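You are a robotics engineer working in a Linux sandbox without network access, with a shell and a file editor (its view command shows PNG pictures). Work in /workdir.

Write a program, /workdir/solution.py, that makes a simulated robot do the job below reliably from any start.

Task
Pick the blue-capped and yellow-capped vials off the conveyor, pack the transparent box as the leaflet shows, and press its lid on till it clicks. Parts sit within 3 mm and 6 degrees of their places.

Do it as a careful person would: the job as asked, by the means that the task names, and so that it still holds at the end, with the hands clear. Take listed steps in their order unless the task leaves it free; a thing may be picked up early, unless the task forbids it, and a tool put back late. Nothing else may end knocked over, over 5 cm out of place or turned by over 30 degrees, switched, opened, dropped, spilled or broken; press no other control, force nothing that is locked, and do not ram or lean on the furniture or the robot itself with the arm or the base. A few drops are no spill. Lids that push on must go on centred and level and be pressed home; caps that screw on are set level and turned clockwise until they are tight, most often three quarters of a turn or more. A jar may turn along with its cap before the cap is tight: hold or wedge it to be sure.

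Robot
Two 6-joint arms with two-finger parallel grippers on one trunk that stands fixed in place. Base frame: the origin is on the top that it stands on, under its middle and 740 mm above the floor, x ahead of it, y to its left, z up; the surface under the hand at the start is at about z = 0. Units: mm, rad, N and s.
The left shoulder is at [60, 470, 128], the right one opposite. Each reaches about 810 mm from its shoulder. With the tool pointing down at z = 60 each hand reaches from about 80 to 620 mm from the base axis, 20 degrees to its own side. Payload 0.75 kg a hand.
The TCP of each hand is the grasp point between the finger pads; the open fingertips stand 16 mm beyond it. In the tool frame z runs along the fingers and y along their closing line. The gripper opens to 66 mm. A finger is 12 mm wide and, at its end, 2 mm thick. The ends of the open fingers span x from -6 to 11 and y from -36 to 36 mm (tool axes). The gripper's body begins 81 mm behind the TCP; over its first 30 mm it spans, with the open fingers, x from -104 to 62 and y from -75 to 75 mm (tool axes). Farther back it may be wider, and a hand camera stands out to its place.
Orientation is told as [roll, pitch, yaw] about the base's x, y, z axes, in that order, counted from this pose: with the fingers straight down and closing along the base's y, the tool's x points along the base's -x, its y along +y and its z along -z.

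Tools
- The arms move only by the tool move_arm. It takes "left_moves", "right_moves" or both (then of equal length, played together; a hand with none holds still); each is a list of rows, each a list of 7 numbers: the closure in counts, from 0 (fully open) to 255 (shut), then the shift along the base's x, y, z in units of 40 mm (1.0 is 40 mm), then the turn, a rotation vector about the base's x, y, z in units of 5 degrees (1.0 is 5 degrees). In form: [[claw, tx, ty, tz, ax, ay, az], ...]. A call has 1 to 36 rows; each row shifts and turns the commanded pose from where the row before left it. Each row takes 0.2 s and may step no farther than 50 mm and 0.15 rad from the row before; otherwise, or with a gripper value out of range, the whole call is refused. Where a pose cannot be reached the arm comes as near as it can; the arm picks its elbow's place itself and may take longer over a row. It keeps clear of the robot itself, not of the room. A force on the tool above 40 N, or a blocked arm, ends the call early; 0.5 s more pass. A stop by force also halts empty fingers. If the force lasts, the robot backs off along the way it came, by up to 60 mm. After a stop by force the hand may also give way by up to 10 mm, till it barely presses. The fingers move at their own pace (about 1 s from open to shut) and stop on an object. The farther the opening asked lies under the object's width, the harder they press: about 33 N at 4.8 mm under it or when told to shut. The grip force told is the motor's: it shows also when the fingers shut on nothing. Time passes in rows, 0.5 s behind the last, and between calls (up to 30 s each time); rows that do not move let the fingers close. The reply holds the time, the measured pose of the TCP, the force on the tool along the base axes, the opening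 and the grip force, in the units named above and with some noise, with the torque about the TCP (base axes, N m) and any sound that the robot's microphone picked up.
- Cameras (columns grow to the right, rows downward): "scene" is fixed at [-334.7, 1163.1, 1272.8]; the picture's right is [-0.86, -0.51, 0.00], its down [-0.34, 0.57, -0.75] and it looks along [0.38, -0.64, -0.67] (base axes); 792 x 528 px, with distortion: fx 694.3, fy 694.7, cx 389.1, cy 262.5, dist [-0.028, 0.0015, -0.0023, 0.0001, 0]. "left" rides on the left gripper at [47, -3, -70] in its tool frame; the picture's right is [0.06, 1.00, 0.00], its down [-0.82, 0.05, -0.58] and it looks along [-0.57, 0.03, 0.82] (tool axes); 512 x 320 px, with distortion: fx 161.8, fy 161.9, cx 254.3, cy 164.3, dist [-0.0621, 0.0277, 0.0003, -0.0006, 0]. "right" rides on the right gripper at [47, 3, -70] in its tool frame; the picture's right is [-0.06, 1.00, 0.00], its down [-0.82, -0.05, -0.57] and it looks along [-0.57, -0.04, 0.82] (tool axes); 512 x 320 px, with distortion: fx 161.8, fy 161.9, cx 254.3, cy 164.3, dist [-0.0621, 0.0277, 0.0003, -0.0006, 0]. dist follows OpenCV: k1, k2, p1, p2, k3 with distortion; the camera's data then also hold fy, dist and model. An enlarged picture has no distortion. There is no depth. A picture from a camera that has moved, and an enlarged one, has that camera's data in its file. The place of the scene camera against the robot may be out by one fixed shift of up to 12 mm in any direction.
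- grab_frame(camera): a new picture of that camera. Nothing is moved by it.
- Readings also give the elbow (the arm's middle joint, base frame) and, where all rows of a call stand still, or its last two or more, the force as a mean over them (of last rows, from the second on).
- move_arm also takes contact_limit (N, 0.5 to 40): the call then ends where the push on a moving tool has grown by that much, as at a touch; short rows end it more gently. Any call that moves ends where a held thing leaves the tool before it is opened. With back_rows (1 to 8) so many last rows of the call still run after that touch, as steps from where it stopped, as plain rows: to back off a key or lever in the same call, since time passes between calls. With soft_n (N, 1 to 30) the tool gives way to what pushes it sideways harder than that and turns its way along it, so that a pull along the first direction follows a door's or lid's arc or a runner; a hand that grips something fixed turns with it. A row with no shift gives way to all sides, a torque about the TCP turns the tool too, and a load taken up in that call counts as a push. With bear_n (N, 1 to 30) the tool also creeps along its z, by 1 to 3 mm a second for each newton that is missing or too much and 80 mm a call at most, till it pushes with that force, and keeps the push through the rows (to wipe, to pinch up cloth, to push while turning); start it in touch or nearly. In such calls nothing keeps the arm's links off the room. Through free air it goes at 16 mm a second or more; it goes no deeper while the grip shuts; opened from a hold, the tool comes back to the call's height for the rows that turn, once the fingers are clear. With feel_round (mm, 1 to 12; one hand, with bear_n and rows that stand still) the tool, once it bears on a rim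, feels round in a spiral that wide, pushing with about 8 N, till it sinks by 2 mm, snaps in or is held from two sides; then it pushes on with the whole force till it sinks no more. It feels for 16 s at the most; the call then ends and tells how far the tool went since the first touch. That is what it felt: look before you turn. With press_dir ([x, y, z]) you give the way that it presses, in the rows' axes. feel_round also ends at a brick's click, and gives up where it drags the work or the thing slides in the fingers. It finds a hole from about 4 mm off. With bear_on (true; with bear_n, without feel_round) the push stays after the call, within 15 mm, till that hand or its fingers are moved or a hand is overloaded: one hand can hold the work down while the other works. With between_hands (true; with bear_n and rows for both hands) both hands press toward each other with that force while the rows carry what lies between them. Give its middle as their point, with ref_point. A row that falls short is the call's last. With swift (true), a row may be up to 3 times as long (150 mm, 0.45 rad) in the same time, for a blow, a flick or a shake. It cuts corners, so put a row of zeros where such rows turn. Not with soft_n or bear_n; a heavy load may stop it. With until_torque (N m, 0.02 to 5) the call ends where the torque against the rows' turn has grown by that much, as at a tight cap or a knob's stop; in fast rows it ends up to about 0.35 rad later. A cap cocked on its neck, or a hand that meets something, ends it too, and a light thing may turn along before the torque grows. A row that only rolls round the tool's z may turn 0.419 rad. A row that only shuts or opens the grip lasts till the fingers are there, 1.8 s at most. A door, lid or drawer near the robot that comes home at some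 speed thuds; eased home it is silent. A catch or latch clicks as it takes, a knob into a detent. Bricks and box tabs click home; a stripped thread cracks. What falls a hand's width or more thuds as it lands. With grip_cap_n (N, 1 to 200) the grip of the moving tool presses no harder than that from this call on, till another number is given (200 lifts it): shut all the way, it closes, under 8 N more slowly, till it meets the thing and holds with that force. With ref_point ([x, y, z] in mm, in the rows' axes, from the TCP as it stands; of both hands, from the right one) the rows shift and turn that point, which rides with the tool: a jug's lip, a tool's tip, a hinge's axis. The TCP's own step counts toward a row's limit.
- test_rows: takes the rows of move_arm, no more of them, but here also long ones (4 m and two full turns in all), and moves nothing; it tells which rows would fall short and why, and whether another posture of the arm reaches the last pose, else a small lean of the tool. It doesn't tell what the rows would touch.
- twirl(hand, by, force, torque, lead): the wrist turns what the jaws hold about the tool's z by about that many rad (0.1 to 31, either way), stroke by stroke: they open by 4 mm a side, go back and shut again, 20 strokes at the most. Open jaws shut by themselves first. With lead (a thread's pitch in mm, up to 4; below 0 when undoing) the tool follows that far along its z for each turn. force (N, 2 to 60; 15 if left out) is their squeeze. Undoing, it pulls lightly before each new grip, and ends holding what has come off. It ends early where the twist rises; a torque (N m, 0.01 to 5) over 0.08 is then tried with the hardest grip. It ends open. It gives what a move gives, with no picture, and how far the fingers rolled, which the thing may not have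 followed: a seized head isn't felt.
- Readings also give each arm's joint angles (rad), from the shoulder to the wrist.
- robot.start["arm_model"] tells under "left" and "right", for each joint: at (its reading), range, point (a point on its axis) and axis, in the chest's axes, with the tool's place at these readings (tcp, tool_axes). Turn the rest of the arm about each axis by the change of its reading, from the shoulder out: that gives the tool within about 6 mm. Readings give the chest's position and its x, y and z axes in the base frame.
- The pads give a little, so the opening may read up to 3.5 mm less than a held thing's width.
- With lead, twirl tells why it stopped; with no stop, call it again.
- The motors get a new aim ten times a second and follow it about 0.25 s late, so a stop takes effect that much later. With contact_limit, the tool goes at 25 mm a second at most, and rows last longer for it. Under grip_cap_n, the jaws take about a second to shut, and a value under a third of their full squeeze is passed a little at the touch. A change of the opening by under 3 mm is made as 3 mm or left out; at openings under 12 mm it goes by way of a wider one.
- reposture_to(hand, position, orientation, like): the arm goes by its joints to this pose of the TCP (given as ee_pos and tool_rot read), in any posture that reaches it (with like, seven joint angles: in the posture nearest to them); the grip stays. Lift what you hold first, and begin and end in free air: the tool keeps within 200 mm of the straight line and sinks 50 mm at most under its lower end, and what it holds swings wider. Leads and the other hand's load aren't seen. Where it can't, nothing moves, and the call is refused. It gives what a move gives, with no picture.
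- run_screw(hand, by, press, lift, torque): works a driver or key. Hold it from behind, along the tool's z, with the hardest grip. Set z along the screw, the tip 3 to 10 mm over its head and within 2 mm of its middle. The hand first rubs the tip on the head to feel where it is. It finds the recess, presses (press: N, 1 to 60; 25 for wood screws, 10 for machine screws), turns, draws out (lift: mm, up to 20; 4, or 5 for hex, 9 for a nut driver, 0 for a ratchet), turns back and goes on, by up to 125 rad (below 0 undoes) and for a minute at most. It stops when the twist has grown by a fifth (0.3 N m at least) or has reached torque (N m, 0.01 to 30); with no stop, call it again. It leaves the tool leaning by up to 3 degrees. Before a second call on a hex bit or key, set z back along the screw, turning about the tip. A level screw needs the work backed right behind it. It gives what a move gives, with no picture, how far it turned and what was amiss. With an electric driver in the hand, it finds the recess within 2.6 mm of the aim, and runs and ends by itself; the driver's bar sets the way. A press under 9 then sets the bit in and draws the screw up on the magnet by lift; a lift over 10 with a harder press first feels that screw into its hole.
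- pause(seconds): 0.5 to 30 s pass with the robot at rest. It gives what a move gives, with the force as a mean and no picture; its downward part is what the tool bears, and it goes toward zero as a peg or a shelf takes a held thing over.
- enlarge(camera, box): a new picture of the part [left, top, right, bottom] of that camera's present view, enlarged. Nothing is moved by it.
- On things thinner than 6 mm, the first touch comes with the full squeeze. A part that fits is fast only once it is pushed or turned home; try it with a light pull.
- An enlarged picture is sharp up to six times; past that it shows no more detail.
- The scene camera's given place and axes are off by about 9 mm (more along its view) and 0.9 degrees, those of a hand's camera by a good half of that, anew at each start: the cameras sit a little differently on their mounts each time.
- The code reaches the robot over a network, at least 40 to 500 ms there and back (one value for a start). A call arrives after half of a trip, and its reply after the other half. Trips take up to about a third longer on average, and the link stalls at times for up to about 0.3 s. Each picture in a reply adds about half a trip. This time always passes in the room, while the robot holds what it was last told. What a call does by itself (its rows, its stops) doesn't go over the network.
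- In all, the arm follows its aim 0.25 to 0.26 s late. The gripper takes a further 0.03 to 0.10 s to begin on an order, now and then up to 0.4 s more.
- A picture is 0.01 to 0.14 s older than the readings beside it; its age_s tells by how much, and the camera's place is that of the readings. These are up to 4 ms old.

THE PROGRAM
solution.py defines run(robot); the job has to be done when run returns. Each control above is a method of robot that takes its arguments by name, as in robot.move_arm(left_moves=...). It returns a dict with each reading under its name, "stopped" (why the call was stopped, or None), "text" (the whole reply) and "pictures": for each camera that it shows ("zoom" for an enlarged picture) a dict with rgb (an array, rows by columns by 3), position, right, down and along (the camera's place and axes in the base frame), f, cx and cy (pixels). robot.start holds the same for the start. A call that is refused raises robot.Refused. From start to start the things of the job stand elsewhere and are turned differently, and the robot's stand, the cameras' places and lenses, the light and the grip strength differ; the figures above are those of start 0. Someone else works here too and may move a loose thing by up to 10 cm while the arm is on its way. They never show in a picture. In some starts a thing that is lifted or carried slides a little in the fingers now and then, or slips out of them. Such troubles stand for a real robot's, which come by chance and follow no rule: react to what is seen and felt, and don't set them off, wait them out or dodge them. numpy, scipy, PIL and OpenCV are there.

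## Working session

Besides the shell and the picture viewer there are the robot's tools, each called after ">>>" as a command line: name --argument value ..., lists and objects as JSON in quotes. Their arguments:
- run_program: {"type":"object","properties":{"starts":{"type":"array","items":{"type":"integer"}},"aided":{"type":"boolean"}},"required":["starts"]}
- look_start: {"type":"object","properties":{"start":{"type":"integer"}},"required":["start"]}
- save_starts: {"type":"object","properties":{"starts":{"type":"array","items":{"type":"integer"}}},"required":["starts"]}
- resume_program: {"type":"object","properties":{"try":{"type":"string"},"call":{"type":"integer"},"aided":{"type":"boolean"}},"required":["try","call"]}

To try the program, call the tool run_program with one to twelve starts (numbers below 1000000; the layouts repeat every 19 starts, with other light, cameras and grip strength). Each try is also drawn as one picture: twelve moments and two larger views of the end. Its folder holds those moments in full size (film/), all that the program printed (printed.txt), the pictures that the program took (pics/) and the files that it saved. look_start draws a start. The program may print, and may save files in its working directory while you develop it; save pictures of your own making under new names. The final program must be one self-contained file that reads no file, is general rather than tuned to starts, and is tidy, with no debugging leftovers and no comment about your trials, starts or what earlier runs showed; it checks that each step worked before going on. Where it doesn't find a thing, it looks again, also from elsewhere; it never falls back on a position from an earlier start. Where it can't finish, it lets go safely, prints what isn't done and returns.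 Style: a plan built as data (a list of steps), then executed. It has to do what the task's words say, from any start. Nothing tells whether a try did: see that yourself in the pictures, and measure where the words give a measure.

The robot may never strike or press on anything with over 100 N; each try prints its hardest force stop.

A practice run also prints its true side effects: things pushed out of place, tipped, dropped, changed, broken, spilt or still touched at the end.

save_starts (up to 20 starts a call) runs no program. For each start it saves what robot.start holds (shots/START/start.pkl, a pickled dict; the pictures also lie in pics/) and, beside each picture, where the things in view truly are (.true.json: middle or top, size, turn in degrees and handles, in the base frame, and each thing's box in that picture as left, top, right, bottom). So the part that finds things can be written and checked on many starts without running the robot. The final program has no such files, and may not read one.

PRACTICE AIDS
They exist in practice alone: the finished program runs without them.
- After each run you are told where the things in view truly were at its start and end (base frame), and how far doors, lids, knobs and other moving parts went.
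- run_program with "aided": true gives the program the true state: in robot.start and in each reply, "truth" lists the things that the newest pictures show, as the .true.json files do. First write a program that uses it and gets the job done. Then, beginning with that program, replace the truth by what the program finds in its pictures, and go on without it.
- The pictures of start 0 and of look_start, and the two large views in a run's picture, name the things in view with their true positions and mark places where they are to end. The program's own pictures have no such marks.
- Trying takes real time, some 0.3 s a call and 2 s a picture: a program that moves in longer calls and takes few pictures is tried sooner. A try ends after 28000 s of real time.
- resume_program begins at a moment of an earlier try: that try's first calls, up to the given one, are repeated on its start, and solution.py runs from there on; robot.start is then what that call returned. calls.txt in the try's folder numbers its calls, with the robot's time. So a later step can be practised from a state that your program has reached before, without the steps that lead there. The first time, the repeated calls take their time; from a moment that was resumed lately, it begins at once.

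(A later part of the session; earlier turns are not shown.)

>>> run_program --starts '[506,550,554,567,539,560,520,538,553,568,534,521]'

```text
start 506: the program ran to its end; ended at 912 s after 512 calls; force stops 0; side effects: none; picture: runs/039_start506/film.png
truly, at the start (base frame, mm): vial insert middle [274.0, 366.0, 19.0], turned -179.0 degrees; blue-capped sample vial middle [440.0, 397.0, 74.0], turned 173.0 degrees; blue-capped sample vial middle [428.0, 511.0, 74.0], turned -13.0 degrees; yellow-capped solvent vial middle [426.0, 315.0, 74.0], turned -135.0 degrees; blue-capped sample vial middle [425.0, 266.0, 74.0], turned 143.0 degrees; blue-capped sample vial middle [424.0, 205.0, 74.0], turned -52.0 degrees; yellow-capped solvent vial middle [429.0, 133.0, 74.0], turned -91.0 degrees; blue-capped sample vial middle [430.0, 90.0, 74.0], turned -82.0 degrees; blue-capped sample vial middle [434.0, -46.0, 74.0], turned -117.0 degrees; yellow-capped solvent vial middle [439.0, -363.0, 74.0], turned -120.0 degrees; blue-capped sample vial middle [429.0, -152.0, 74.0], turned -92.0 degrees; yellow-capped solvent vial middle [428.0, -287.0, 74.0], turned -125.0 degrees; desiccant canister middle [522.0, -36.0, 16.0], turned 13.0 degrees; transparent lid middle [206.0, -254.0, 16.0], turned -166.0 degrees; red-capped sample vial middle [434.0, 16.0, 74.0], turned -134.0 degrees; large transparent box middle [275.0, 75.0, 31.0], turned -90.0 degrees
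truly, at the end (base frame, mm): vial insert middle [273.0, 75.0, 23.0], turned 90.0 degrees; blue-capped sample vial middle [316.0, 161.0, 31.0], turned 98.0 degrees; blue-capped sample vial middle [233.0, 162.0, 31.0], turned -103.0 degrees; yellow-capped solvent vial middle [275.0, 121.0, 31.0], turned -164.0 degrees; blue-capped sample vial middle [314.0, 119.0, 31.0], turned 172.0 degrees; blue-capped sample vial middle [233.0, 120.0, 31.0], turned -38.0 degrees; yellow-capped solvent vial middle [273.0, 162.0, 31.0], turned -137.0 degrees; blue-capped sample vial middle [313.0, 31.0, 31.0], turned -67.0 degrees; blue-capped sample vial middle [313.0, -12.0, 31.0], turned -177.0 degrees; yellow-capped solvent vial middle [273.0, 29.0, 31.0], turned -60.0 degrees; blue-capped sample vial middle [231.0, 31.0, 31.0], turned -123.0 degrees; blue-capped sample vial middle [231.0, -11.0, 31.0], turned -47.0 degrees; yellow-capped solvent vial middle [273.0, -12.0, 31.0], turned -65.0 degrees; desiccant canister middle [274.0, 75.0, 38.0], turned 58.0 degrees; transparent lid middle [274.0, 75.0, 72.0], turned -90.0 degrees
real 762 s, cpu 67 s, calls 512, pictures 150

start 550: the program ran to its end; ended at 747 s after 452 calls; force stops 0; side effects: none; picture: runs/039_start550/film.png
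truly, at the start (base frame, mm): vial insert middle [127.0, 235.0, 19.0], turned -65.0 degrees; blue-capped sample vial middle [435.0, 325.0, 74.0], turned -102.0 degrees; blue-capped sample vial middle [436.0, 265.0, 74.0], turned -87.0 degrees; yellow-capped solvent vial middle [421.0, 383.0, 74.0], turned -111.0 degrees; blue-capped sample vial middle [432.0, 152.0, 74.0], turned -117.0 degrees; blue-capped sample vial middle [421.0, 82.0, 74.0], turned 57.0 degrees; yellow-capped solvent vial middle [429.0, 33.0, 74.0], turned -91.0 degrees; blue-capped sample vial middle [426.0, -26.0, 74.0], turned -84.0 degrees; blue-capped sample vial middle [434.0, -146.0, 74.0], turned -117.0 degrees; yellow-capped solvent vial middle [434.0, -207.0, 74.0], turned -138.0 degrees; blue-capped sample vial middle [428.0, -278.0, 74.0], turned -89.0 degrees; blue-capped sample vial middle [427.0, -325.0, 74.0], turned -108.0 degrees; yellow-capped solvent vial middle [428.0, -387.0, 74.0], turned -125.0 degrees; desiccant canister middle [297.0, -186.0, 16.0], turned 4.0 degrees; transparent lid middle [267.0, -340.0, 16.0], turned 151.0 degrees; red-capped sample vial middle [434.0, -84.0, 74.0], turned -134.0 degrees
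truly, at the end (base frame, mm): vial insert middle [273.0, -23.0, 23.0], turned -90.0 degrees; blue-capped sample vial middle [314.0, 63.0, 31.0], turned -87.0 degrees; blue-capped sample vial middle [233.0, 22.0, 31.0], turned -72.0 degrees; yellow-capped solvent vial middle [273.0, 23.0, 31.0], turned -156.0 degrees; blue-capped sample vial middle [233.0, 63.0, 31.0], turned -163.0 degrees; blue-capped sample vial middle [314.0, 22.0, 31.0], turned 72.0 degrees; yellow-capped solvent vial middle [273.0, 63.0, 31.0], turned -135.0 degrees; blue-capped sample vial middle [314.0, -69.0, 31.0], turned -100.0 degrees; blue-capped sample vial middle [232.0, -110.0, 31.0], turned -73.0 degrees; yellow-capped solvent vial middle [273.0, -110.0, 31.0], turned -94.0 degrees; blue-capped sample vial middle [232.0, -69.0, 31.0], turned -105.0 degrees; blue-capped sample vial middle [314.0, -110.0, 31.0], turned -34.0 degrees; yellow-capped solvent vial middle [274.0, -69.0, 31.0], turned -81.0 degrees; desiccant canister middle [273.0, -23.0, 38.0], turned 19.0 degrees; transparent lid middle [274.0, -24.0, 72.0], turned -90.0 degrees; red-capped sample vial middle [434.0, -84.0, 74.0], turned -134.0 degrees
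real 700 s, cpu 65 s, calls 452, pictures 137

start 554: the program ran to its end; ended at 879 s after 496 calls; force stops 0; side effects: none; picture: runs/039_start554/film.png
truly, at the start (base frame, mm): vial insert middle [214.0, 239.0, 19.0], turned 165.0 degrees; blue-capped sample vial middle [430.0, 346.0, 74.0], turned -91.0 degrees; blue-capped sample vial middle [426.0, 276.0, 74.0], turned -102.0 degrees; yellow-capped solvent vial middle [425.0, 215.0, 74.0], turned -135.0 degrees; blue-capped sample vial middle [432.0, 152.0, 74.0], turned -117.0 degrees; blue-capped sample vial middle [435.0, 95.0, 74.0], turned -50.0 degrees; yellow-capped solvent vial middle [429.0, 33.0, 74.0], turned -91.0 degrees; blue-capped sample vial middle [434.0, -146.0, 74.0], turned -117.0 degrees; yellow-capped solvent vial middle [434.0, -227.0, 74.0], turned 66.0 degrees; blue-capped sample vial middle [438.0, -371.0, 74.0], turned -166.0 degrees; blue-capped sample vial middle [427.0, -325.0, 74.0], turned -108.0 degrees; yellow-capped solvent vial middle [421.0, -443.0, 74.0], turned -67.0 degrees; desiccant canister middle [543.0, -113.0, 16.0], turned -82.0 degrees; transparent lid middle [260.0, -489.0, 16.0], turned 63.0 degrees; large transparent box middle [275.0, -25.0, 31.0], turned -90.0 degrees; red-capped sample vial middle [434.0, -84.0, 74.0], turned -134.0 degrees
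truly, at the end (base frame, mm): vial insert middle [274.0, -23.0, 23.0], turned 90.0 degrees; blue-capped sample vial middle [232.0, 64.0, 31.0], turned -78.0 degrees; blue-capped sample vial middle [233.0, 22.0, 31.0], turned -89.0 degrees; yellow-capped solvent vial middle [273.0, 23.0, 31.0], turned -166.0 degrees; blue-capped sample vial middle [315.0, 63.0, 31.0], turned -148.0 degrees; blue-capped sample vial middle [314.0, 23.0, 31.0], turned -36.0 degrees; yellow-capped solvent vial middle [273.0, 63.0, 31.0], turned -136.0 degrees; blue-capped sample vial middle [314.0, -68.0, 31.0], turned -103.0 degrees; blue-capped sample vial middle [315.0, -109.0, 31.0], turned -89.0 degrees; yellow-capped solvent vial middle [274.0, -68.0, 31.0], turned 95.0 degrees; blue-capped sample vial middle [232.0, -67.0, 31.0], turned 178.0 degrees; blue-capped sample vial middle [233.0, -109.0, 31.0], turned -33.0 degrees; yellow-capped solvent vial middle [274.0, -109.0, 31.0], turned 6.0 degrees; desiccant canister middle [274.0, -22.0, 38.0], turned -22.0 degrees; transparent lid middle [275.0, -24.0, 72.0], turned 90.0 degrees; red-capped sample vial middle [434.0, -84.0, 74.0], turned -134.0 degrees
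real 735 s, cpu 63 s, calls 496, pictures 146

start 567: the program ran to its end; ended at 759 s after 469 calls; force stops 0; side effects: none; picture: runs/039_start567/film.png
truly, at the start (base frame, mm): vial insert middle [292.0, 389.0, 19.0], turned 84.0 degrees; blue-capped sample vial middle [438.0, 463.0, 74.0], turned -98.0 degrees; blue-capped sample vial middle [426.0, 376.0, 74.0], turned -102.0 degrees; yellow-capped solvent vial middle [426.0, 315.0, 74.0], turned -135.0 degrees; blue-capped sample vial middle [424.0, 269.0, 74.0], turned -137.0 degrees; blue-capped sample vial middle [435.0, 195.0, 74.0], turned -50.0 degrees; yellow-capped solvent vial middle [429.0, 133.0, 74.0], turned -91.0 degrees; blue-capped sample vial middle [426.0, 74.0, 74.0], turned -84.0 degrees; blue-capped sample vial middle [434.0, -46.0, 74.0], turned -117.0 degrees; yellow-capped solvent vial middle [434.0, -107.0, 74.0], turned -138.0 degrees; blue-capped sample vial middle [430.0, -347.0, 74.0], turned 45.0 degrees; blue-capped sample vial middle [440.0, -235.0, 74.0], turned -176.0 degrees; yellow-capped solvent vial middle [428.0, -287.0, 74.0], turned -125.0 degrees; desiccant canister middle [271.0, -94.0, 16.0], turned -74.0 degrees; transparent lid middle [171.0, -246.0, 16.0], turned 149.0 degrees; red-capped sample vial middle [434.0, 16.0, 74.0], turned -134.0 degrees
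truly, at the end (base frame, mm): vial insert middle [273.0, 77.0, 23.0], turned 90.0 degrees; blue-capped sample vial middle [232.0, 122.0, 31.0], turned -115.0 degrees; blue-capped sample vial middle [314.0, 122.0, 31.0], turned -107.0 degrees; yellow-capped solvent vial middle [273.0, 122.0, 31.0], turned -165.0 degrees; blue-capped sample vial middle [314.0, 163.0, 31.0], turned 164.0 degrees; blue-capped sample vial middle [314.0, 32.0, 31.0], turned -50.0 degrees; yellow-capped solvent vial middle [274.0, 164.0, 31.0], turned -136.0 degrees; blue-capped sample vial middle [232.0, 164.0, 31.0], turned -128.0 degrees; blue-capped sample vial middle [314.0, -10.0, 31.0], turned -74.0 degrees; yellow-capped solvent vial middle [274.0, 32.0, 31.0], turned -109.0 degrees; blue-capped sample vial middle [232.0, -10.0, 31.0], turned 30.0 degrees; blue-capped sample vial middle [233.0, 32.0, 31.0], turned 154.0 degrees; yellow-capped solvent vial middle [274.0, -8.0, 31.0], turned -65.0 degrees; desiccant canister middle [274.0, 78.0, 38.0], turned -59.0 degrees; transparent lid middle [274.0, 75.0, 72.0], turned -90.0 degrees
press the lid on till it clicks: the right arm was stopped in row 8 (right hand): the held thing left the tool
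real 714 s, cpu 69 s, calls 469, pictures 139

start 539: the program ran to its end; ended at 812 s after 459 calls; force stops 0; side effects: none; picture: runs/039_start539/film.png
truly, at the start (base frame, mm): vial insert middle [161.0, 274.0, 19.0], turned -144.0 degrees; blue-capped sample vial middle [335.0, 366.0, 74.0], turned 0.0 degrees; blue-capped sample vial middle [339.0, 291.0, 74.0], turned 116.0 degrees; yellow-capped solvent vial middle [325.0, 215.0, 74.0], turned -135.0 degrees; blue-capped sample vial middle [332.0, 152.0, 74.0], turned -117.0 degrees; blue-capped sample vial middle [335.0, 95.0, 74.0], turned -50.0 degrees; yellow-capped solvent vial middle [329.0, 33.0, 74.0], turned -91.0 degrees; blue-capped sample vial middle [328.0, -31.0, 74.0], turned -94.0 degrees; blue-capped sample vial middle [334.0, -146.0, 74.0], turned -117.0 degrees; yellow-capped solvent vial middle [334.0, -207.0, 74.0], turned -138.0 degrees; blue-capped sample vial middle [325.0, -266.0, 74.0], turned -90.0 degrees; blue-capped sample vial middle [327.0, -325.0, 74.0], turned -108.0 degrees; yellow-capped solvent vial middle [328.0, -387.0, 74.0], turned -125.0 degrees; desiccant canister middle [414.0, -354.0, 16.0], turned 123.0 degrees; transparent lid middle [205.0, -272.0, 16.0], turned 9.0 degrees; red-capped sample vial middle [334.0, -84.0, 74.0], turned -134.0 degrees
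truly, at the end (base frame, mm): vial insert middle [174.0, -23.0, 23.0], turned -90.0 degrees; blue-capped sample vial middle [132.0, 22.0, 31.0], turned 0.0 degrees; blue-capped sample vial middle [214.0, 63.0, 31.0], turned 71.0 degrees; yellow-capped solvent vial middle [174.0, 63.0, 31.0], turned 180.0 degrees; blue-capped sample vial middle [215.0, 23.0, 31.0], turned -87.0 degrees; blue-capped sample vial middle [132.0, 63.0, 31.0], turned -81.0 degrees; yellow-capped solvent vial middle [173.0, 22.0, 31.0], turned -107.0 degrees; blue-capped sample vial middle [132.0, -109.0, 31.0], turned -140.0 degrees; blue-capped sample vial middle [214.0, -68.0, 31.0], turned -134.0 degrees; yellow-capped solvent vial middle [174.0, -109.0, 31.0], turned -94.0 degrees; blue-capped sample vial middle [133.0, -68.0, 31.0], turned -120.0 degrees; blue-capped sample vial middle [214.0, -110.0, 31.0], turned -63.0 degrees; yellow-capped solvent vial middle [174.0, -69.0, 31.0], turned -67.0 degrees; desiccant canister middle [174.0, -24.0, 38.0], turned -178.0 degrees; transparent lid middle [175.0, -24.0, 72.0], turned 90.0 degrees; red-capped sample vial middle [334.0, -84.0, 74.0], turned -134.0 degrees
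real 728 s, cpu 74 s, calls 459, pictures 145

start 560: the program ran to its end; ended at 859 s after 446 calls; force stops 0; side effects: none; picture: runs/039_start560/film.png
truly, at the start (base frame, mm): vial insert middle [182.0, 309.0, 19.0], turned -15.0 degrees; blue-capped sample vial middle [421.0, 423.0, 74.0], turned -124.0 degrees; blue-capped sample vial middle [435.0, 374.0, 74.0], turned -103.0 degrees; yellow-capped solvent vial middle [426.0, 315.0, 74.0], turned -135.0 degrees; blue-capped sample vial middle [432.0, 252.0, 74.0], turned -117.0 degrees; blue-capped sample vial middle [424.0, 470.0, 74.0], turned 94.0 degrees; yellow-capped solvent vial middle [429.0, 133.0, 74.0], turned -91.0 degrees; blue-capped sample vial middle [426.0, 74.0, 74.0], turned -84.0 degrees; blue-capped sample vial middle [435.0, -96.0, 74.0], turned 16.0 degrees; yellow-capped solvent vial middle [422.0, 178.0, 74.0], turned 35.0 degrees; blue-capped sample vial middle [425.0, -166.0, 74.0], turned -90.0 degrees; blue-capped sample vial middle [427.0, -225.0, 74.0], turned -108.0 degrees; yellow-capped solvent vial middle [429.0, -304.0, 74.0], turned 47.0 degrees; desiccant canister middle [139.0, 92.0, 16.0], turned -102.0 degrees; transparent lid middle [166.0, -270.0, 16.0], turned -55.0 degrees; red-capped sample vial middle [434.0, 16.0, 74.0], turned -134.0 degrees
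truly, at the end (base frame, mm): vial insert middle [274.0, 77.0, 23.0], turned -90.0 degrees; blue-capped sample vial middle [232.0, 164.0, 31.0], turned 161.0 degrees; blue-capped sample vial middle [232.0, 123.0, 31.0], turned -103.0 degrees; yellow-capped solvent vial middle [273.0, 123.0, 31.0], turned -165.0 degrees; blue-capped sample vial middle [315.0, 164.0, 31.0], turned -176.0 degrees; blue-capped sample vial middle [314.0, 123.0, 31.0], turned 85.0 degrees; yellow-capped solvent vial middle [273.0, 164.0, 31.0], turned -136.0 degrees; blue-capped sample vial middle [314.0, 33.0, 31.0], turned -69.0 degrees; blue-capped sample vial middle [232.0, 32.0, 31.0], turned -29.0 degrees; yellow-capped solvent vial middle [273.0, 32.0, 31.0], turned 20.0 degrees; blue-capped sample vial middle [314.0, -9.0, 31.0], turned -60.0 degrees; blue-capped sample vial middle [232.0, -8.0, 31.0], turned -138.0 degrees; yellow-capped solvent vial middle [274.0, -9.0, 31.0], turned 106.0 degrees; desiccant canister middle [273.0, 78.0, 38.0], turned -88.0 degrees; transparent lid middle [274.0, 76.0, 72.0], turned -90.0 degrees
real 737 s, cpu 71 s, calls 446, pictures 136

start 520: the program ran to its end; ended at 857 s after 488 calls; force stops 0; side effects: none; picture: runs/039_start520/film.png
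truly, at the start (base frame, mm): vial insert middle [161.0, 274.0, 19.0], turned -144.0 degrees; blue-capped sample vial middle [335.0, 366.0, 74.0], turned 0.0 degrees; blue-capped sample vial middle [339.0, 291.0, 74.0], turned 116.0 degrees; yellow-capped solvent vial middle [325.0, 215.0, 74.0], turned -135.0 degrees; blue-capped sample vial middle [332.0, 152.0, 74.0], turned -117.0 degrees; blue-capped sample vial middle [335.0, 95.0, 74.0], turned -50.0 degrees; yellow-capped solvent vial middle [329.0, 33.0, 74.0], turned -91.0 degrees; blue-capped sample vial middle [328.0, -31.0, 74.0], turned -94.0 degrees; blue-capped sample vial middle [334.0, -146.0, 74.0], turned -117.0 degrees; yellow-capped solvent vial middle [334.0, -207.0, 74.0], turned -138.0 degrees; blue-capped sample vial middle [325.0, -266.0, 74.0], turned -90.0 degrees; blue-capped sample vial middle [327.0, -325.0, 74.0], turned -108.0 degrees; yellow-capped solvent vial middle [328.0, -387.0, 74.0], turned -125.0 degrees; desiccant canister middle [414.0, -354.0, 16.0], turned 123.0 degrees; transparent lid middle [205.0, -272.0, 16.0], turned 9.0 degrees; red-capped sample vial middle [334.0, -84.0, 74.0], turned -134.0 degrees
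truly, at the end (base frame, mm): vial insert middle [174.0, -25.0, 23.0], turned -90.0 degrees; blue-capped sample vial middle [134.0, 20.0, 31.0], turned -1.0 degrees; blue-capped sample vial middle [215.0, 62.0, 31.0], turned 69.0 degrees; yellow-capped solvent vial middle [173.0, 62.0, 31.0], turned 179.0 degrees; blue-capped sample vial middle [216.0, 20.0, 31.0], turned -90.0 degrees; blue-capped sample vial middle [134.0, 61.0, 31.0], turned -80.0 degrees; yellow-capped solvent vial middle [174.0, 20.0, 31.0], turned -106.0 degrees; blue-capped sample vial middle [134.0, -111.0, 31.0], turned -64.0 degrees; blue-capped sample vial middle [215.0, -69.0, 31.0], turned -133.0 degrees; yellow-capped solvent vial middle [174.0, -69.0, 31.0], turned -110.0 degrees; blue-capped sample vial middle [133.0, -70.0, 31.0], turned -120.0 degrees; blue-capped sample vial middle [215.0, -110.0, 31.0], turned -48.0 degrees; yellow-capped solvent vial middle [175.0, -110.0, 31.0], turned -51.0 degrees; desiccant canister middle [174.0, -24.0, 38.0], turned 135.0 degrees; transparent lid middle [174.0, -24.0, 72.0], turned 90.0 degrees; red-capped sample vial middle [334.0, -84.0, 74.0], turned -134.0 degrees
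put the desiccant into the middle of the insert: the fingers do not get down round the desiccant
real 758 s, cpu 77 s, calls 488, pictures 151

start 538: the program ran to its end; ended at 894 s after 440 calls; force stops 0; side effects: none; picture: runs/039_start538/film.png
truly, at the start (base frame, mm): vial insert middle [68.0, 266.0, 19.0], turned -31.0 degrees; blue-capped sample vial middle [339.0, 408.0, 74.0], turned 121.0 degrees; blue-capped sample vial middle [331.0, 160.0, 74.0], turned -161.0 degrees; yellow-capped solvent vial middle [325.0, 215.0, 74.0], turned -135.0 degrees; blue-capped sample vial middle [320.0, 346.0, 74.0], turned -20.0 degrees; blue-capped sample vial middle [335.0, 95.0, 74.0], turned -50.0 degrees; yellow-capped solvent vial middle [329.0, 33.0, 74.0], turned -91.0 degrees; blue-capped sample vial middle [326.0, -26.0, 74.0], turned -84.0 degrees; blue-capped sample vial middle [339.0, -154.0, 74.0], turned 33.0 degrees; yellow-capped solvent vial middle [334.0, -207.0, 74.0], turned -138.0 degrees; blue-capped sample vial middle [325.0, -266.0, 74.0], turned -90.0 degrees; blue-capped sample vial middle [327.0, -325.0, 74.0], turned -108.0 degrees; yellow-capped solvent vial middle [328.0, -387.0, 74.0], turned -125.0 degrees; desiccant canister middle [432.0, -135.0, 16.0], turned 109.0 degrees; transparent lid middle [104.0, -279.0, 16.0], turned -3.0 degrees; red-capped sample vial middle [334.0, -84.0, 74.0], turned -134.0 degrees
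truly, at the end (base frame, mm): vial insert middle [174.0, -25.0, 23.0], turned -90.0 degrees; blue-capped sample vial middle [215.0, 62.0, 31.0], turned 47.0 degrees; blue-capped sample vial middle [133.0, 21.0, 31.0], turned -131.0 degrees; yellow-capped solvent vial middle [174.0, 62.0, 31.0], turned 180.0 degrees; blue-capped sample vial middle [215.0, 21.0, 31.0], turned -5.0 degrees; blue-capped sample vial middle [133.0, 62.0, 31.0], turned -81.0 degrees; yellow-capped solvent vial middle [174.0, 21.0, 31.0], turned -107.0 degrees; blue-capped sample vial middle [133.0, -111.0, 31.0], turned -40.0 degrees; blue-capped sample vial middle [132.0, -71.0, 31.0], turned 2.0 degrees; yellow-capped solvent vial middle [173.0, -112.0, 31.0], turned -94.0 degrees; blue-capped sample vial middle [214.0, -71.0, 31.0], turned -105.0 degrees; blue-capped sample vial middle [214.0, -111.0, 31.0], turned -63.0 degrees; yellow-capped solvent vial middle [174.0, -70.0, 31.0], turned -67.0 degrees; desiccant canister middle [174.0, -25.0, 38.0], turned -176.0 degrees; transparent lid middle [175.0, -24.0, 72.0], turned 90.0 degrees; red-capped sample vial middle [334.0, -84.0, 74.0], turned -134.0 degrees
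real 780 s, cpu 70 s, calls 440, pictures 140

start 553: the program ran to its end; ended at 756 s after 467 calls; force stops 0; side effects: none; picture: runs/039_start553/film.png
truly, at the start (base frame, mm): vial insert middle [168.0, 186.0, 19.0], turned 114.0 degrees; blue-capped sample vial middle [421.0, 290.0, 74.0], turned 39.0 degrees; blue-capped sample vial middle [426.0, 176.0, 74.0], turned -102.0 degrees; yellow-capped solvent vial middle [425.0, 115.0, 74.0], turned -135.0 degrees; blue-capped sample vial middle [435.0, 65.0, 74.0], turned -12.0 degrees; blue-capped sample vial middle [435.0, -5.0, 74.0], turned -50.0 degrees; yellow-capped solvent vial middle [432.0, -84.0, 74.0], turned 125.0 degrees; blue-capped sample vial middle [435.0, -135.0, 74.0], turned -86.0 degrees; blue-capped sample vial middle [434.0, -246.0, 74.0], turned -117.0 degrees; yellow-capped solvent vial middle [434.0, -307.0, 74.0], turned -138.0 degrees; blue-capped sample vial middle [430.0, -375.0, 74.0], turned -101.0 degrees; blue-capped sample vial middle [420.0, -474.0, 74.0], turned 30.0 degrees; yellow-capped solvent vial middle [424.0, -517.0, 74.0], turned 10.0 degrees; desiccant canister middle [485.0, -415.0, 16.0], turned -62.0 degrees; transparent lid middle [254.0, -430.0, 16.0], turned -28.0 degrees; large transparent box middle [275.0, -125.0, 31.0], turned -90.0 degrees
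truly, at the end (base frame, mm): vial insert middle [274.0, -124.0, 23.0], turned 90.0 degrees; blue-capped sample vial middle [314.0, -37.0, 31.0], turned -5.0 degrees; blue-capped sample vial middle [233.0, -37.0, 31.0], turned -146.0 degrees; yellow-capped solvent vial middle [274.0, -38.0, 31.0], turned 180.0 degrees; blue-capped sample vial middle [233.0, -78.0, 31.0], turned -71.0 degrees; blue-capped sample vial middle [233.0, -169.0, 31.0], turned 12.0 degrees; yellow-capped solvent vial middle [273.0, -80.0, 31.0], turned 140.0 degrees; blue-capped sample vial middle [314.0, -211.0, 31.0], turned -56.0 degrees; blue-capped sample vial middle [315.0, -80.0, 31.0], turned -116.0 degrees; yellow-capped solvent vial middle [273.0, -210.0, 31.0], turned -78.0 degrees; blue-capped sample vial middle [232.0, -210.0, 31.0], turned -116.0 degrees; blue-capped sample vial middle [315.0, -170.0, 31.0], turned 45.0 degrees; yellow-capped solvent vial middle [273.0, -170.0, 31.0], turned 55.0 degrees; desiccant canister middle [273.0, -125.0, 38.0], turned -2.0 degrees; transparent lid middle [274.0, -125.0, 72.0], turned 90.0 degrees; red-capped sample vial middle [434.0, -184.0, 74.0], turned -134.0 degrees
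real 689 s, cpu 67 s, calls 467, pictures 144

start 568: the program ran to its end; ended at 875 s after 488 calls; force stops 0; side effects: none; picture: runs/039_start568/film.png
truly, at the start (base frame, mm): vial insert middle [243.0, 459.0, 19.0], turned -124.0 degrees; blue-capped sample vial middle [438.0, 492.0, 74.0], turned -82.0 degrees; blue-capped sample vial middle [420.0, 418.0, 74.0], turned 28.0 degrees; yellow-capped solvent vial middle [426.0, 365.0, 74.0], turned -135.0 degrees; blue-capped sample vial middle [432.0, 302.0, 74.0], turned -117.0 degrees; blue-capped sample vial middle [438.0, 257.0, 74.0], turned 77.0 degrees; yellow-capped solvent vial middle [429.0, 183.0, 74.0], turned -91.0 degrees; blue-capped sample vial middle [432.0, 113.0, 74.0], turned -92.0 degrees; blue-capped sample vial middle [421.0, 1.0, 74.0], turned 124.0 degrees; yellow-capped solvent vial middle [434.0, -57.0, 74.0], turned -138.0 degrees; blue-capped sample vial middle [436.0, -129.0, 74.0], turned -91.0 degrees; blue-capped sample vial middle [427.0, -175.0, 74.0], turned -108.0 degrees; yellow-capped solvent vial middle [420.0, -242.0, 74.0], turned 54.0 degrees; desiccant canister middle [62.0, 138.0, 16.0], turned -164.0 degrees; transparent lid middle [156.0, -262.0, 16.0], turned -69.0 degrees; red-capped sample vial middle [434.0, 66.0, 74.0], turned -134.0 degrees
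truly, at the end (base frame, mm): vial insert middle [276.0, 125.0, 23.0], turned -90.0 degrees; blue-capped sample vial middle [317.0, 170.0, 31.0], turned -81.0 degrees; blue-capped sample vial middle [317.0, 80.0, 31.0], turned 12.0 degrees; yellow-capped solvent vial middle [276.0, 212.0, 31.0], turned 164.0 degrees; blue-capped sample vial middle [236.0, 211.0, 31.0], turned -86.0 degrees; blue-capped sample vial middle [235.0, 80.0, 31.0], turned 108.0 degrees; yellow-capped solvent vial middle [277.0, 169.0, 31.0], turned -106.0 degrees; blue-capped sample vial middle [317.0, 210.0, 31.0], turned -138.0 degrees; blue-capped sample vial middle [236.0, 170.0, 31.0], turned 64.0 degrees; yellow-capped solvent vial middle [277.0, 79.0, 31.0], turned -112.0 degrees; blue-capped sample vial middle [318.0, 38.0, 31.0], turned -60.0 degrees; blue-capped sample vial middle [234.0, 38.0, 31.0], turned -63.0 degrees; yellow-capped solvent vial middle [275.0, 38.0, 31.0], turned 114.0 degrees; desiccant canister middle [276.0, 125.0, 38.0], turned -135.0 degrees; transparent lid middle [275.0, 125.0, 72.0], turned -90.0 degrees; large transparent box middle [275.0, 125.0, 31.0], turned -90.0 degrees
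real 745 s, cpu 73 s, calls 488, pictures 145

start 534: the program ran to its end; ended at 988 s after 584 calls; force stops 0; side effects: none; picture: runs/039_start534/film.png
truly, at the start (base frame, mm): vial insert middle [168.0, 186.0, 19.0], turned 114.0 degrees; blue-capped sample vial middle [421.0, 290.0, 74.0], turned 39.0 degrees; blue-capped sample vial middle [426.0, 176.0, 74.0], turned -102.0 degrees; yellow-capped solvent vial middle [425.0, 115.0, 74.0], turned -135.0 degrees; blue-capped sample vial middle [435.0, 65.0, 74.0], turned -12.0 degrees; blue-capped sample vial middle [435.0, -5.0, 74.0], turned -50.0 degrees; yellow-capped solvent vial middle [432.0, -84.0, 74.0], turned 125.0 degrees; blue-capped sample vial middle [435.0, -135.0, 74.0], turned -86.0 degrees; blue-capped sample vial middle [434.0, -246.0, 74.0], turned -117.0 degrees; yellow-capped solvent vial middle [434.0, -307.0, 74.0], turned -138.0 degrees; blue-capped sample vial middle [430.0, -375.0, 74.0], turned -101.0 degrees; blue-capped sample vial middle [420.0, -474.0, 74.0], turned 30.0 degrees; yellow-capped solvent vial middle [424.0, -517.0, 74.0], turned 10.0 degrees; desiccant canister middle [485.0, -415.0, 16.0], turned -62.0 degrees; transparent lid middle [254.0, -430.0, 16.0], turned -28.0 degrees; red-capped sample vial middle [434.0, -184.0, 74.0], turned -134.0 degrees
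truly, at the end (base frame, mm): vial insert middle [273.0, -124.0, 23.0], turned 90.0 degrees; blue-capped sample vial middle [315.0, -38.0, 31.0], turned -6.0 degrees; blue-capped sample vial middle [232.0, -37.0, 31.0], turned -147.0 degrees; yellow-capped solvent vial middle [274.0, -37.0, 31.0], turned 180.0 degrees; blue-capped sample vial middle [233.0, -78.0, 31.0], turned -71.0 degrees; blue-capped sample vial middle [315.0, -79.0, 31.0], turned -80.0 degrees; yellow-capped solvent vial middle [275.0, -79.0, 31.0], turned 140.0 degrees; blue-capped sample vial middle [233.0, -169.0, 31.0], turned -115.0 degrees; blue-capped sample vial middle [314.0, -210.0, 31.0], turned -72.0 degrees; yellow-capped solvent vial middle [274.0, -211.0, 31.0], turned -78.0 degrees; blue-capped sample vial middle [232.0, -210.0, 31.0], turned -116.0 degrees; blue-capped sample vial middle [313.0, -170.0, 31.0], turned 60.0 degrees; yellow-capped solvent vial middle [273.0, -170.0, 31.0], turned 55.0 degrees; desiccant canister middle [274.0, -125.0, 38.0], turned 0.0 degrees; transparent lid middle [274.0, -124.0, 72.0], turned 90.0 degrees; red-capped sample vial middle [434.0, -184.0, 74.0], turned -134.0 degrees
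put the insert into the box: the insert cannot be seated as it is held
put the desiccant into the middle of the insert: the desiccant is no longer where it was
press the lid on till it clicks: the lid does not click
real 840 s, cpu 77 s, calls 584, pictures 171

start 521: the program ran to its end; ended at 863 s after 469 calls; force stops 0; side effects: none; picture: runs/039_start521/film.png
truly, at the start (base frame, mm): vial insert middle [159.0, 291.0, 19.0], turned 29.0 degrees; blue-capped sample vial middle [385.0, 456.0, 74.0], turned 102.0 degrees; blue-capped sample vial middle [371.0, 352.0, 74.0], turned -156.0 degrees; yellow-capped solvent vial middle [390.0, 266.0, 74.0], turned 79.0 degrees; blue-capped sample vial middle [380.0, 407.0, 74.0], turned -15.0 degrees; blue-capped sample vial middle [385.0, 145.0, 74.0], turned -50.0 degrees; yellow-capped solvent vial middle [379.0, 83.0, 74.0], turned -91.0 degrees; blue-capped sample vial middle [376.0, 24.0, 74.0], turned -84.0 degrees; blue-capped sample vial middle [384.0, -96.0, 74.0], turned -117.0 degrees; yellow-capped solvent vial middle [389.0, -141.0, 74.0], turned 9.0 degrees; blue-capped sample vial middle [375.0, -203.0, 74.0], turned -88.0 degrees; blue-capped sample vial middle [377.0, -275.0, 74.0], turned -108.0 degrees; yellow-capped solvent vial middle [382.0, -395.0, 74.0], turned -83.0 degrees; desiccant canister middle [115.0, -69.0, 16.0], turned -60.0 degrees; transparent lid middle [106.0, -274.0, 16.0], turned -25.0 degrees; red-capped sample vial middle [384.0, -34.0, 74.0], turned -134.0 degrees
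truly, at the end (base frame, mm): vial insert middle [226.0, 25.0, 23.0], turned 90.0 degrees; blue-capped sample vial middle [184.0, 71.0, 31.0], turned 101.0 degrees; blue-capped sample vial middle [267.0, 110.0, 31.0], turned 144.0 degrees; yellow-capped solvent vial middle [227.0, 71.0, 31.0], turned 48.0 degrees; blue-capped sample vial middle [266.0, 69.0, 31.0], turned 0.0 degrees; blue-capped sample vial middle [185.0, 111.0, 31.0], turned -96.0 degrees; yellow-capped solvent vial middle [226.0, 110.0, 31.0], turned -138.0 degrees; blue-capped sample vial middle [186.0, -20.0, 31.0], turned -175.0 degrees; blue-capped sample vial middle [267.0, -61.0, 31.0], turned -88.0 degrees; yellow-capped solvent vial middle [225.0, -60.0, 31.0], turned 56.0 degrees; blue-capped sample vial middle [185.0, -61.0, 31.0], turned -134.0 degrees; blue-capped sample vial middle [268.0, -20.0, 31.0], turned -108.0 degrees; yellow-capped solvent vial middle [226.0, -20.0, 31.0], turned -24.0 degrees; desiccant canister middle [227.0, 25.0, 38.0], turned -75.0 degrees; transparent lid middle [225.0, 25.0, 72.0], turned -90.0 degrees
real 769 s, cpu 67 s, calls 469, pictures 141
```

```bash
cd /workdir && python st.py 039 q | cut -c1-420; echo; sed -n '/STEP 17/,$p' runs/039_start567/log.txt | cut -c1-200
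```

```text
== 039_start506
  30 l i c0.4 L0 | 0.1 (x-0.3 y-0.1 h28.2 s-0 r-0.0 0.98) w30.1 1.7 0.7 1.9 (x-0.4 y-0.1 h28.0 s-4 r-0.1 0.99) <NO 2.0@49> 1.4[z+4] 1.8 0.5[z+4] 1.5 <1.0@50> 3.2 1.2 0.9 0.6 0.6 <0.3@0>
 394 l b c0.9 L10 | (x-0.9 y0.1 h36.1 s-10 r0.2 1.00) w22.4 H1.2 1.5 H0.4 1.3 0.8 1.9 0.9[z+5] <NO 0.9@12> H0.2 1.2 H0.2 0.3 0.2 <0.4@7> 0.2 <0.3@0>
 473 r l c2.5 L25 | 1.3 (x2.1 y0.5 h21.5 s-25 r0.4 0.89) w13.3 1.3 1.8 1.3[z+4] 2.9[z+8] 2.4[z+5] <NO 2.4@6> 3.0[z+6] 1.5[z+5] 0.7 1.2 <0.8@3> 0.9 1.0 <1.1@2> snap
== 039_start520
 424 r d c1.0 L10 | 3.4
      [429] TROUBLE the fingers do not get down round the desiccant
      
== 039_start521
 396 r d c1.0 L10 | (x0.8 y0.4 h32.5 s-10 r-0.2 1.00) w18.0 H1.7 0.7 H0.7 0.5 3.0[z+9] <NO 3.0@20> H0.8 0.8[z+3] H0.3 0.3 1.0 <1.1@12> 1.2 1.4 <1.1@1>
 430 r l c2.8 L15 | (x1.1 y0.2 h21.6 s-15 r-0.3 0.91) w13.3 2.1 1.6 1.1 0.8 0.8[z+6] <NO 0.8@7> 2.2 0.9 1.7 0.8 1.3 <1.2@3> 1.4 <1.7@1> snap
== 039_start534
  30 l i c5.5 L30 | (x0.6 y-0.3 h30.2 s-30 r-0.2 0.96) w29.0 1.1[z-5] 0.3 1.9 <2.2@49> 2.3[z+18] 2.0[z+12] 2.2[z+11] 1.7[z+11] 1.5[z+10] 1.8[z+11] <NO 1.8@11> 1.3 2.2 0.6 0.8[z+3] <1.7@52> 4.0[z+27] 6.1[z+27] 7.7[z+27] 8.7[z+27] 9.2[z+27] 9.1[z+27] <NO 9.1@27> (x1.2 y-0.2 h28.6 s-18 r1.9 0.97)
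      [75] TROUBLE the insert cannot be seated as it is held
       2.9 0.9
  85 l i c8.5 L30 | 0.6 (x-0.2 y-0.2 h30.7 s-30 r-0.6 0.95) w30.0 1.4[z-5] 0.3 0.7[z+3] <0.7@52> 2.2[z+17] 2.4[z+13] 2.0[z+10] 2.6[z+9] 2.1[z+10] 2.0[z+11] <NO 2.0@11> 1.6 0.0 1.6 (x-0.1 y-0.3 h30.8 s-26 r-0.6 0.98) <NO 1.5@51> 1.7[z+11] 1.3 1.1 1.0 1.2 <1.4@50> 2.9 1.8 1.7 1.5 1.4 1.3 <1.6@1>
 483 r d c1.2 L5 | None
      [486] TROUBLE the desiccant is no longer where it was
      
 515 r l c1.5 L10 | (x0.2 y0.1 h21.9 s-10 r0.1 0.94) w13.2 0.9 0.7 2.2 <2.5@4> 2.3[z+3] 2.2[z+3] 2.2[z+3] 2.2[z+3] 2.2[z+3] 2.0[z+3] <2.5@3>
      [548] TROUBLE the lid does not click
       4.0 1.5
== 039_start538
 237 r b c2.4 L15 | 0.6 (x-0.5 y0.3 h35.7 s-15 r-0.3 1.00) w22.4 H1.7 0.3 kept 0.5 1.2 (x-0.3 y0.3 h35.5 s-15 r-0.3 0.63) <1.1@7> 0.7 <1.0@1>
== 039_start539
== 039_start550
== 039_start553
  30 l i c5.5 L30 | (x-4.3 y0.0 h32.5 s-29 r-0.2 0.89) w28.1 2.0[z-4] 0.3 0.3[z+6] <0.3@55> 1.9[z+15] 1.2[z+12] 1.0[z+11] 0.9[z+11] 1.9[z+9] 1.3[z+11] <NO 1.3@12> 1.4 0.8 0.3 0.7 <0.8@50> 2.4[z+5] 2.7 1.9 1.2 0.8 1.2 <1.3@0>
== 039_start554
  30 l i c1.7 L10 | 1.3 (x1.4 y-0.2 h30.7 s-10 r-0.4 0.99) w30.1 0.7 1.3 0.6 0.7[z+6] <1.2@54> 1.6[z+15] 1.0[z+13] 0.6[z+12] 1.1[z+11] 1.3[z+11] 1.1[z+11] <NO 1.1@12> 2.2[z-5] 1.3 0.8 1.4 0.4[z+5] <0.4@54> 1.8[z+14] 0.7[z+12] 1.7[z+11] 1.7[z+11] 1.8[z+11] 1.5[z+11] <NO 1.5@11> 0.5 2.2 3.5[z+3] 2.4[z-5] 0.3[z+3] <0.8@52> 2.2[z+9] 1.3[z+5] 0.7[z+5] 1.4[z+5] 0.6[z+5] 0.1[z+5] <0.4@6>
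== 039_start560
== 039_start567
 428 r l c4.5 L25 |
      [438]    ## ['stopped in row 8 (right hand): the held thing left the tool; the commanded pose is now the measured one']
      
      [438] TROUBLE the right arm was stopped in row 8 (right hand): the held thing left the tool
      
== 039_start568
  31 l i c0.9 L0 | (x0.1 y-0.1 h27.8 s0 r-0.0 1.00) w29.0 1.2[z+3] 1.0 0.5 0.8 (x0.2 y-0.1 h27.9 s4 r-0.2 1.00) <NO 0.2@49> 2.1 0.7 1.3 0.5 1.5 <1.3@49> 2.5 1.3 0.9 0.8 0.7 0.4 <0.6@0>
 257 r b c2.1 L15 | 0.8 (x0.8 y0.2 h36.5 s-14 r-0.0 1.00) w22.3 H1.6 0.8 kept 0.8 0.3 0.5 (x0.7 y0.3 h36.7 s-14 r0.2 0.78) <0.4@7> 0.2 <0.7@1>
 360 l b c0.8 L10 | (x0.2 y0.1 h34.9 s-10 r0.1 1.00) w22.5 kept 0.8 H1.3 1.7 0.9 0.9 1.0 <1.5@5> 0.3 <0.3@1>
 449 r l c5.3 L35 | 2.2 (x-1.4 y0.5 h23.3 s-34 r-0.3 0.78) w13.2 1.9 0.3 1.2[z+7] <NO 1.2@8> 1.4 1.8 3.0[z-5] 2.3[z+4] 1.3 <1.1@2> <1.1@2> snap
transfers 185 blocked 14

[425] STEP 17 press the lid on till it clicks
[428] found lid [ 169.41 -246.74    0.  ] 149
[428] grasp right lid [ 169.41 -246.74    0.  ] -> [274.65  74.03  56.  ] cost 4.5 lean 25 z 32.5
[434]   measured [ 0.27 -0.69  0.14 -0.26 -0.13 -0.14]
[437]   drawn to [ 169.67 -247.43    0.14] 149 [2.  0.7 9.4]
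[438]    ## ['stopped in row 8 (right hand): the held thing left the tool; the commanded pose is now the measured one']
[438]   ! pick the right arm was stopped in row 8 (right hand): the held thing left the tool
[438] TROUBLE the right arm was stopped in row 8 (right hand): the held thing left the tool
[439] STEP 17 press the lid on till it clicks
[441] found lid [ 168.26 -247.99    0.  ] 149
[441] grasp right lid [ 168.26 -247.99    0.  ] -> [274.65  74.03  56.  ] cost 4.9 lean 25 z 32.5
[447]   measured [-0.6   0.22  0.45  0.16  0.31 -0.04]
[450]   drawn to [ 167.66 -247.76    0.45] 149 [-1.5  3.3  9.7]
[452]   load at pinch x,y 0.69 0.07 height 21.8 swing -25.3 roll -0.1 share 0.98 n 48 w 13.5
[452]   picked width 13.5 held [ 9.98  0.12 19.67]
[455]   load at pinch x,y 0.68 0.10 height 27.1 swing -25.0 roll 0.0 share 0.92 n 49 w 13.3
[455]   holder kept
[456]     nudge miss [-0.47  0.2   0.06  0.36  0.14 -0.25] z 73.4 F [ 7.2 17.6 -1.1]
[457]   load at pinch x,y 0.68 0.10 height 27.1 swing -25.0 roll 0.1 share 0.92 n 49 w 13.3
[457]   holder kept
[458]     nudge miss [ 0.67 -0.41  0.27  0.48 -0.43 -0.09] z 68.6 F [ 5.7 14.  -2.1]
[459]     nudge miss [ 0.65  0.46  4.89  0.59 -0.4   0.13] z 71.7 F [ -5.9 -13.   -3.9]
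[460]     nudge miss [-1.02  0.32  5.18  0.23  0.02 -0.37] z 70.5 F [ -6.1 -14.2  -2.6]
[461]     nudge miss [ 0.17  0.37  1.19  0.43 -0.15  0.26] z 58.5 F [-1.3 -4.1  1.1]
[462]   load at pinch x,y 0.47 0.17 height 27.3 swing -25.4 roll 0.1 share 0.96 n 51 w 13.5
[462]   sinks True off [ 0.31  0.41  1.82  0.04 -0.27  0.39]
[463]   load at pinch x,y 0.28 0.20 height 27.4 swing -25.5 roll 0.1 share 0.98 n 52 w 13.5
[463]   sinks True off [ 0.28  0.52  1.75 -0.07 -0.27  0.43]
[464]   bear 12 [0.6, -0.7, -0.2] [0.4, -0.8, 14.0]
[465]   bear 19 [1.1, 0.4, 0.4] [-0.4, -5.7, 21.1]
[465]    ## ['heard: snap']
[466]   bear 2 [-0.1, 0.2, -0.3] [-1.6, -5.3, 8.6]
[468] STEP 18 take the hands clear
```

```bash
cd /workdir && sed -n '/STEP 16/,/STEP 17/p' runs/039_start520/log.txt | cut -c1-200 | head -24; echo; sed -n '/STEP 2 /,/STEP 3 /p' runs/039_start534/log.txt | cut -c1-170 | grep -v nudge | head -50
```

```text
[400] STEP 16 put the desiccant into the middle of the insert
[424] found desiccant [ 414.58 -358.82    0.  ] 0
[424] grasp right desiccant [ 414.58 -358.82    0.  ] -> [178.26 -27.15  22.  ] cost 1.0 lean 10 z 41.4
[427]   measured [ 0.03  1.13 -0.51  0.04 -0.06 -0.  ]
[429]     nudge miss [ 3.19 -1.27  2.48 -0.17 -0.25  0.07] z 34.1 F [-8.3 -2.3 -0.1]
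[429]   ! pick the fingers do not get down round the desiccant
[429] TROUBLE the fingers do not get down round the desiccant
[431] STEP 16 put the desiccant into the middle of the insert
[433] found desiccant [ 414.38 -358.51    0.  ] -0
[433] grasp right desiccant [ 414.38 -358.51    0.  ] -> [178.26 -27.15  22.  ] cost 2.0 lean 5 z 40.8
[436]   measured [-0.05  0.64 -0.47 -0.13 -0.11 -0.  ]
[438]     nudge miss [ 0.25 -0.34 -0.64  0.08  0.01 -0.04] z 30.5 F [-7.1 -1.8  0. ]
[443]   load at pinch x,y -0.43 0.11 height 30.8 swing -4.8 roll -0.0 share 1.00 n 48 w 18.1
[443]   picked width 18.1 held [ 2.13  0.11 30.67]
[446]   load at pinch x,y -0.35 0.17 height 30.8 swing -4.8 roll -0.1 share 0.86 n 43 w 18.1
[446]   holder [-0.35 -1.01 -0.1   0.03  0.04 -0.33]
[447]     nudge miss [ 0.56 -0.35  0.3   0.03 -0.1  -0.12] z 53.2 F [0.9 0.9 4.2]
[448]   load at pinch x,y -0.36 0.17 height 30.8 swing -4.9 roll -0.1 share 1.00 n 50 w 18.1
[448]   holder [-0.04 -0.51 -0.15  0.07  0.05 -0.31]
[449]     nudge miss [ 0.    0.18  0.05  0.16 -0.11  0.2 ] z 47.8 F [0.8 1.2 4.3]
[450]     nudge miss [-0.63 -0.13  1.37  0.23  0.22 -0.04] z 34.1 F [0.  2.4 5.4]
[451]   load at pinch x,y -0.43 0.20 height 30.8 swing -4.8 roll -0.1 share 1.00 n 18 w 18.1
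[451]   sinks True off [-0.92 -0.37 12.12  0.09  0.31 -0.06]
[452]     nudge miss [-0.89  0.04  0.62  0.37  0.05  0.03] z 22.9 F [2.  2.  6.7]

[30] STEP 2 put the insert into the box
[30] found insert [159.61 187.59   0.  ] 115
[30] grasp left insert [159.61 187.59   0.  ] -> [ 267.   -123.15    4.  ] cost 5.5 lean 30 z 40.6
[36]   measured [-0.51 -0.   -0.01 -0.09 -0.03  0.11]
[39]   drawn to [159.1  187.58  -0.01] 115 [-0.9 -2.3  6. ]
[41]   load at pinch x,y 0.62 -0.26 height 30.2 swing -29.9 roll -0.2 share 0.96 n 140 w 29.0
[41]   picked width 29.0 held [15.68 -0.16 26.21]
[44]   load at pinch x,y 0.69 -0.28 height 30.2 swing -29.9 roll -0.2 share 0.94 n 137 w 29.0
[44]   holder kept
[46]   load at pinch x,y 0.71 -0.29 height 30.2 swing -29.9 roll -0.2 share 0.94 n 137 w 29.0
[46]   holder kept
[49]   load at pinch x,y 0.72 -0.28 height 30.2 swing -29.9 roll -0.2 share 0.96 n 139 w 29.0
[49]   sinks True off [-0.82  2.08 49.24 -0.26  0.08  0.08]
[55]   sinks False off [-0.98  1.51 11.07 -1.23 -0.2   0.15]
[59]   load at pinch x,y 0.64 -0.30 height 30.3 swing -29.7 roll -0.4 share 0.93 n 134 w 28.7
[59]   holder kept
[61]   load at pinch x,y 0.65 -0.29 height 30.3 swing -29.7 roll -0.3 share 0.96 n 138 w 28.7
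[61]   holder kept
[65]   load at pinch x,y 0.70 -0.28 height 30.3 swing -27.9 roll 0.0 share 0.97 n 138 w 28.7
[65]   sinks True off [ 0.95 -1.42 52.33 -2.34 -0.41 -0.67]
[71]   sinks False off [-0.02 -9.14 27.15 -3.89  0.6   1.97]
[75]   load at pinch x,y 1.22 -0.22 height 28.6 swing -17.8 roll 1.9 share 0.97 n 144 w 28.4
[75]   holder kept
[75] TROUBLE the insert cannot be seated as it is held
[79]   load at pinch x,y 1.35 -0.18 height 28.5 swing -17.9 roll 1.8 share 0.99 n 148 w 28.4
[83] STEP 2 put the insert into the box
[85] found insert [158.75 187.79   0.  ] 114
[85] grasp left insert [158.75 187.79   0.  ] -> [ 267.   -123.15    4.  ] cost 8.5 lean 30 z 40.6
[91]   measured [ 1.31  1.13 -0.3   0.13 -0.29  0.33]
[95]   drawn to [160.05 188.91  -0.3 ] 115 [-1.3  0.1  9.4]
[97]   load at pinch x,y -0.20 -0.23 height 30.7 swing -30.1 roll -0.6 share 0.95 n 144 w 30.0
[97]   picked width 30.0 held [15.22  0.11 26.6 ]
[100]   load at pinch x,y -0.18 -0.27 height 30.7 swing -30.1 roll -0.7 share 0.95 n 142 w 30.0
[100]   holder kept
[102]   load at pinch x,y -0.19 -0.27 height 30.8 swing -30.1 roll -0.7 share 0.97 n 145 w 30.0
[102]   holder kept
[105]   load at pinch x,y -0.20 -0.25 height 30.8 swing -30.1 roll -0.6 share 0.97 n 145 w 30.0
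[105]   sinks True off [-0.1   0.7  52.49 -0.79 -0.36 -0.12]
[111]   sinks False off [-1.2   1.66 11.36 -1.16 -0.31 -0.01]
[115]   load at pinch x,y -0.20 -0.28 height 30.8 swing -29.5 roll -0.6 share 0.97 n 146 w 30.0
[115]   holder kept
[117]   load at pinch x,y -0.20 -0.27 height 30.8 swing -29.5 roll -0.6 share 0.96 n 144 w 30.0
[117]   holder kept
[120]   load at pinch x,y -0.09 -0.27 height 30.8 swing -26.5 roll -0.6 share 0.98 n 147 w 30.0
[120]   sinks False off [-1.17 -0.93 50.74 -0.45 -0.   -0.46]
[124]   load at pinch x,y -0.09 -0.28 height 30.8 swing -26.5 roll -0.6 share 0.91 n 136 w 30.0
[124]   holder kept
[126]   load at pinch x,y -0.11 -0.28 height 30.8 swing -26.3 roll -0.6 share 0.96 n 144 w 30.0
[126]   holder kept
[131]   load at pinch x,y -0.10 -0.28 height 30.8 swing -26.3 roll -0.6 share 0.97 n 146 w 30.0
```

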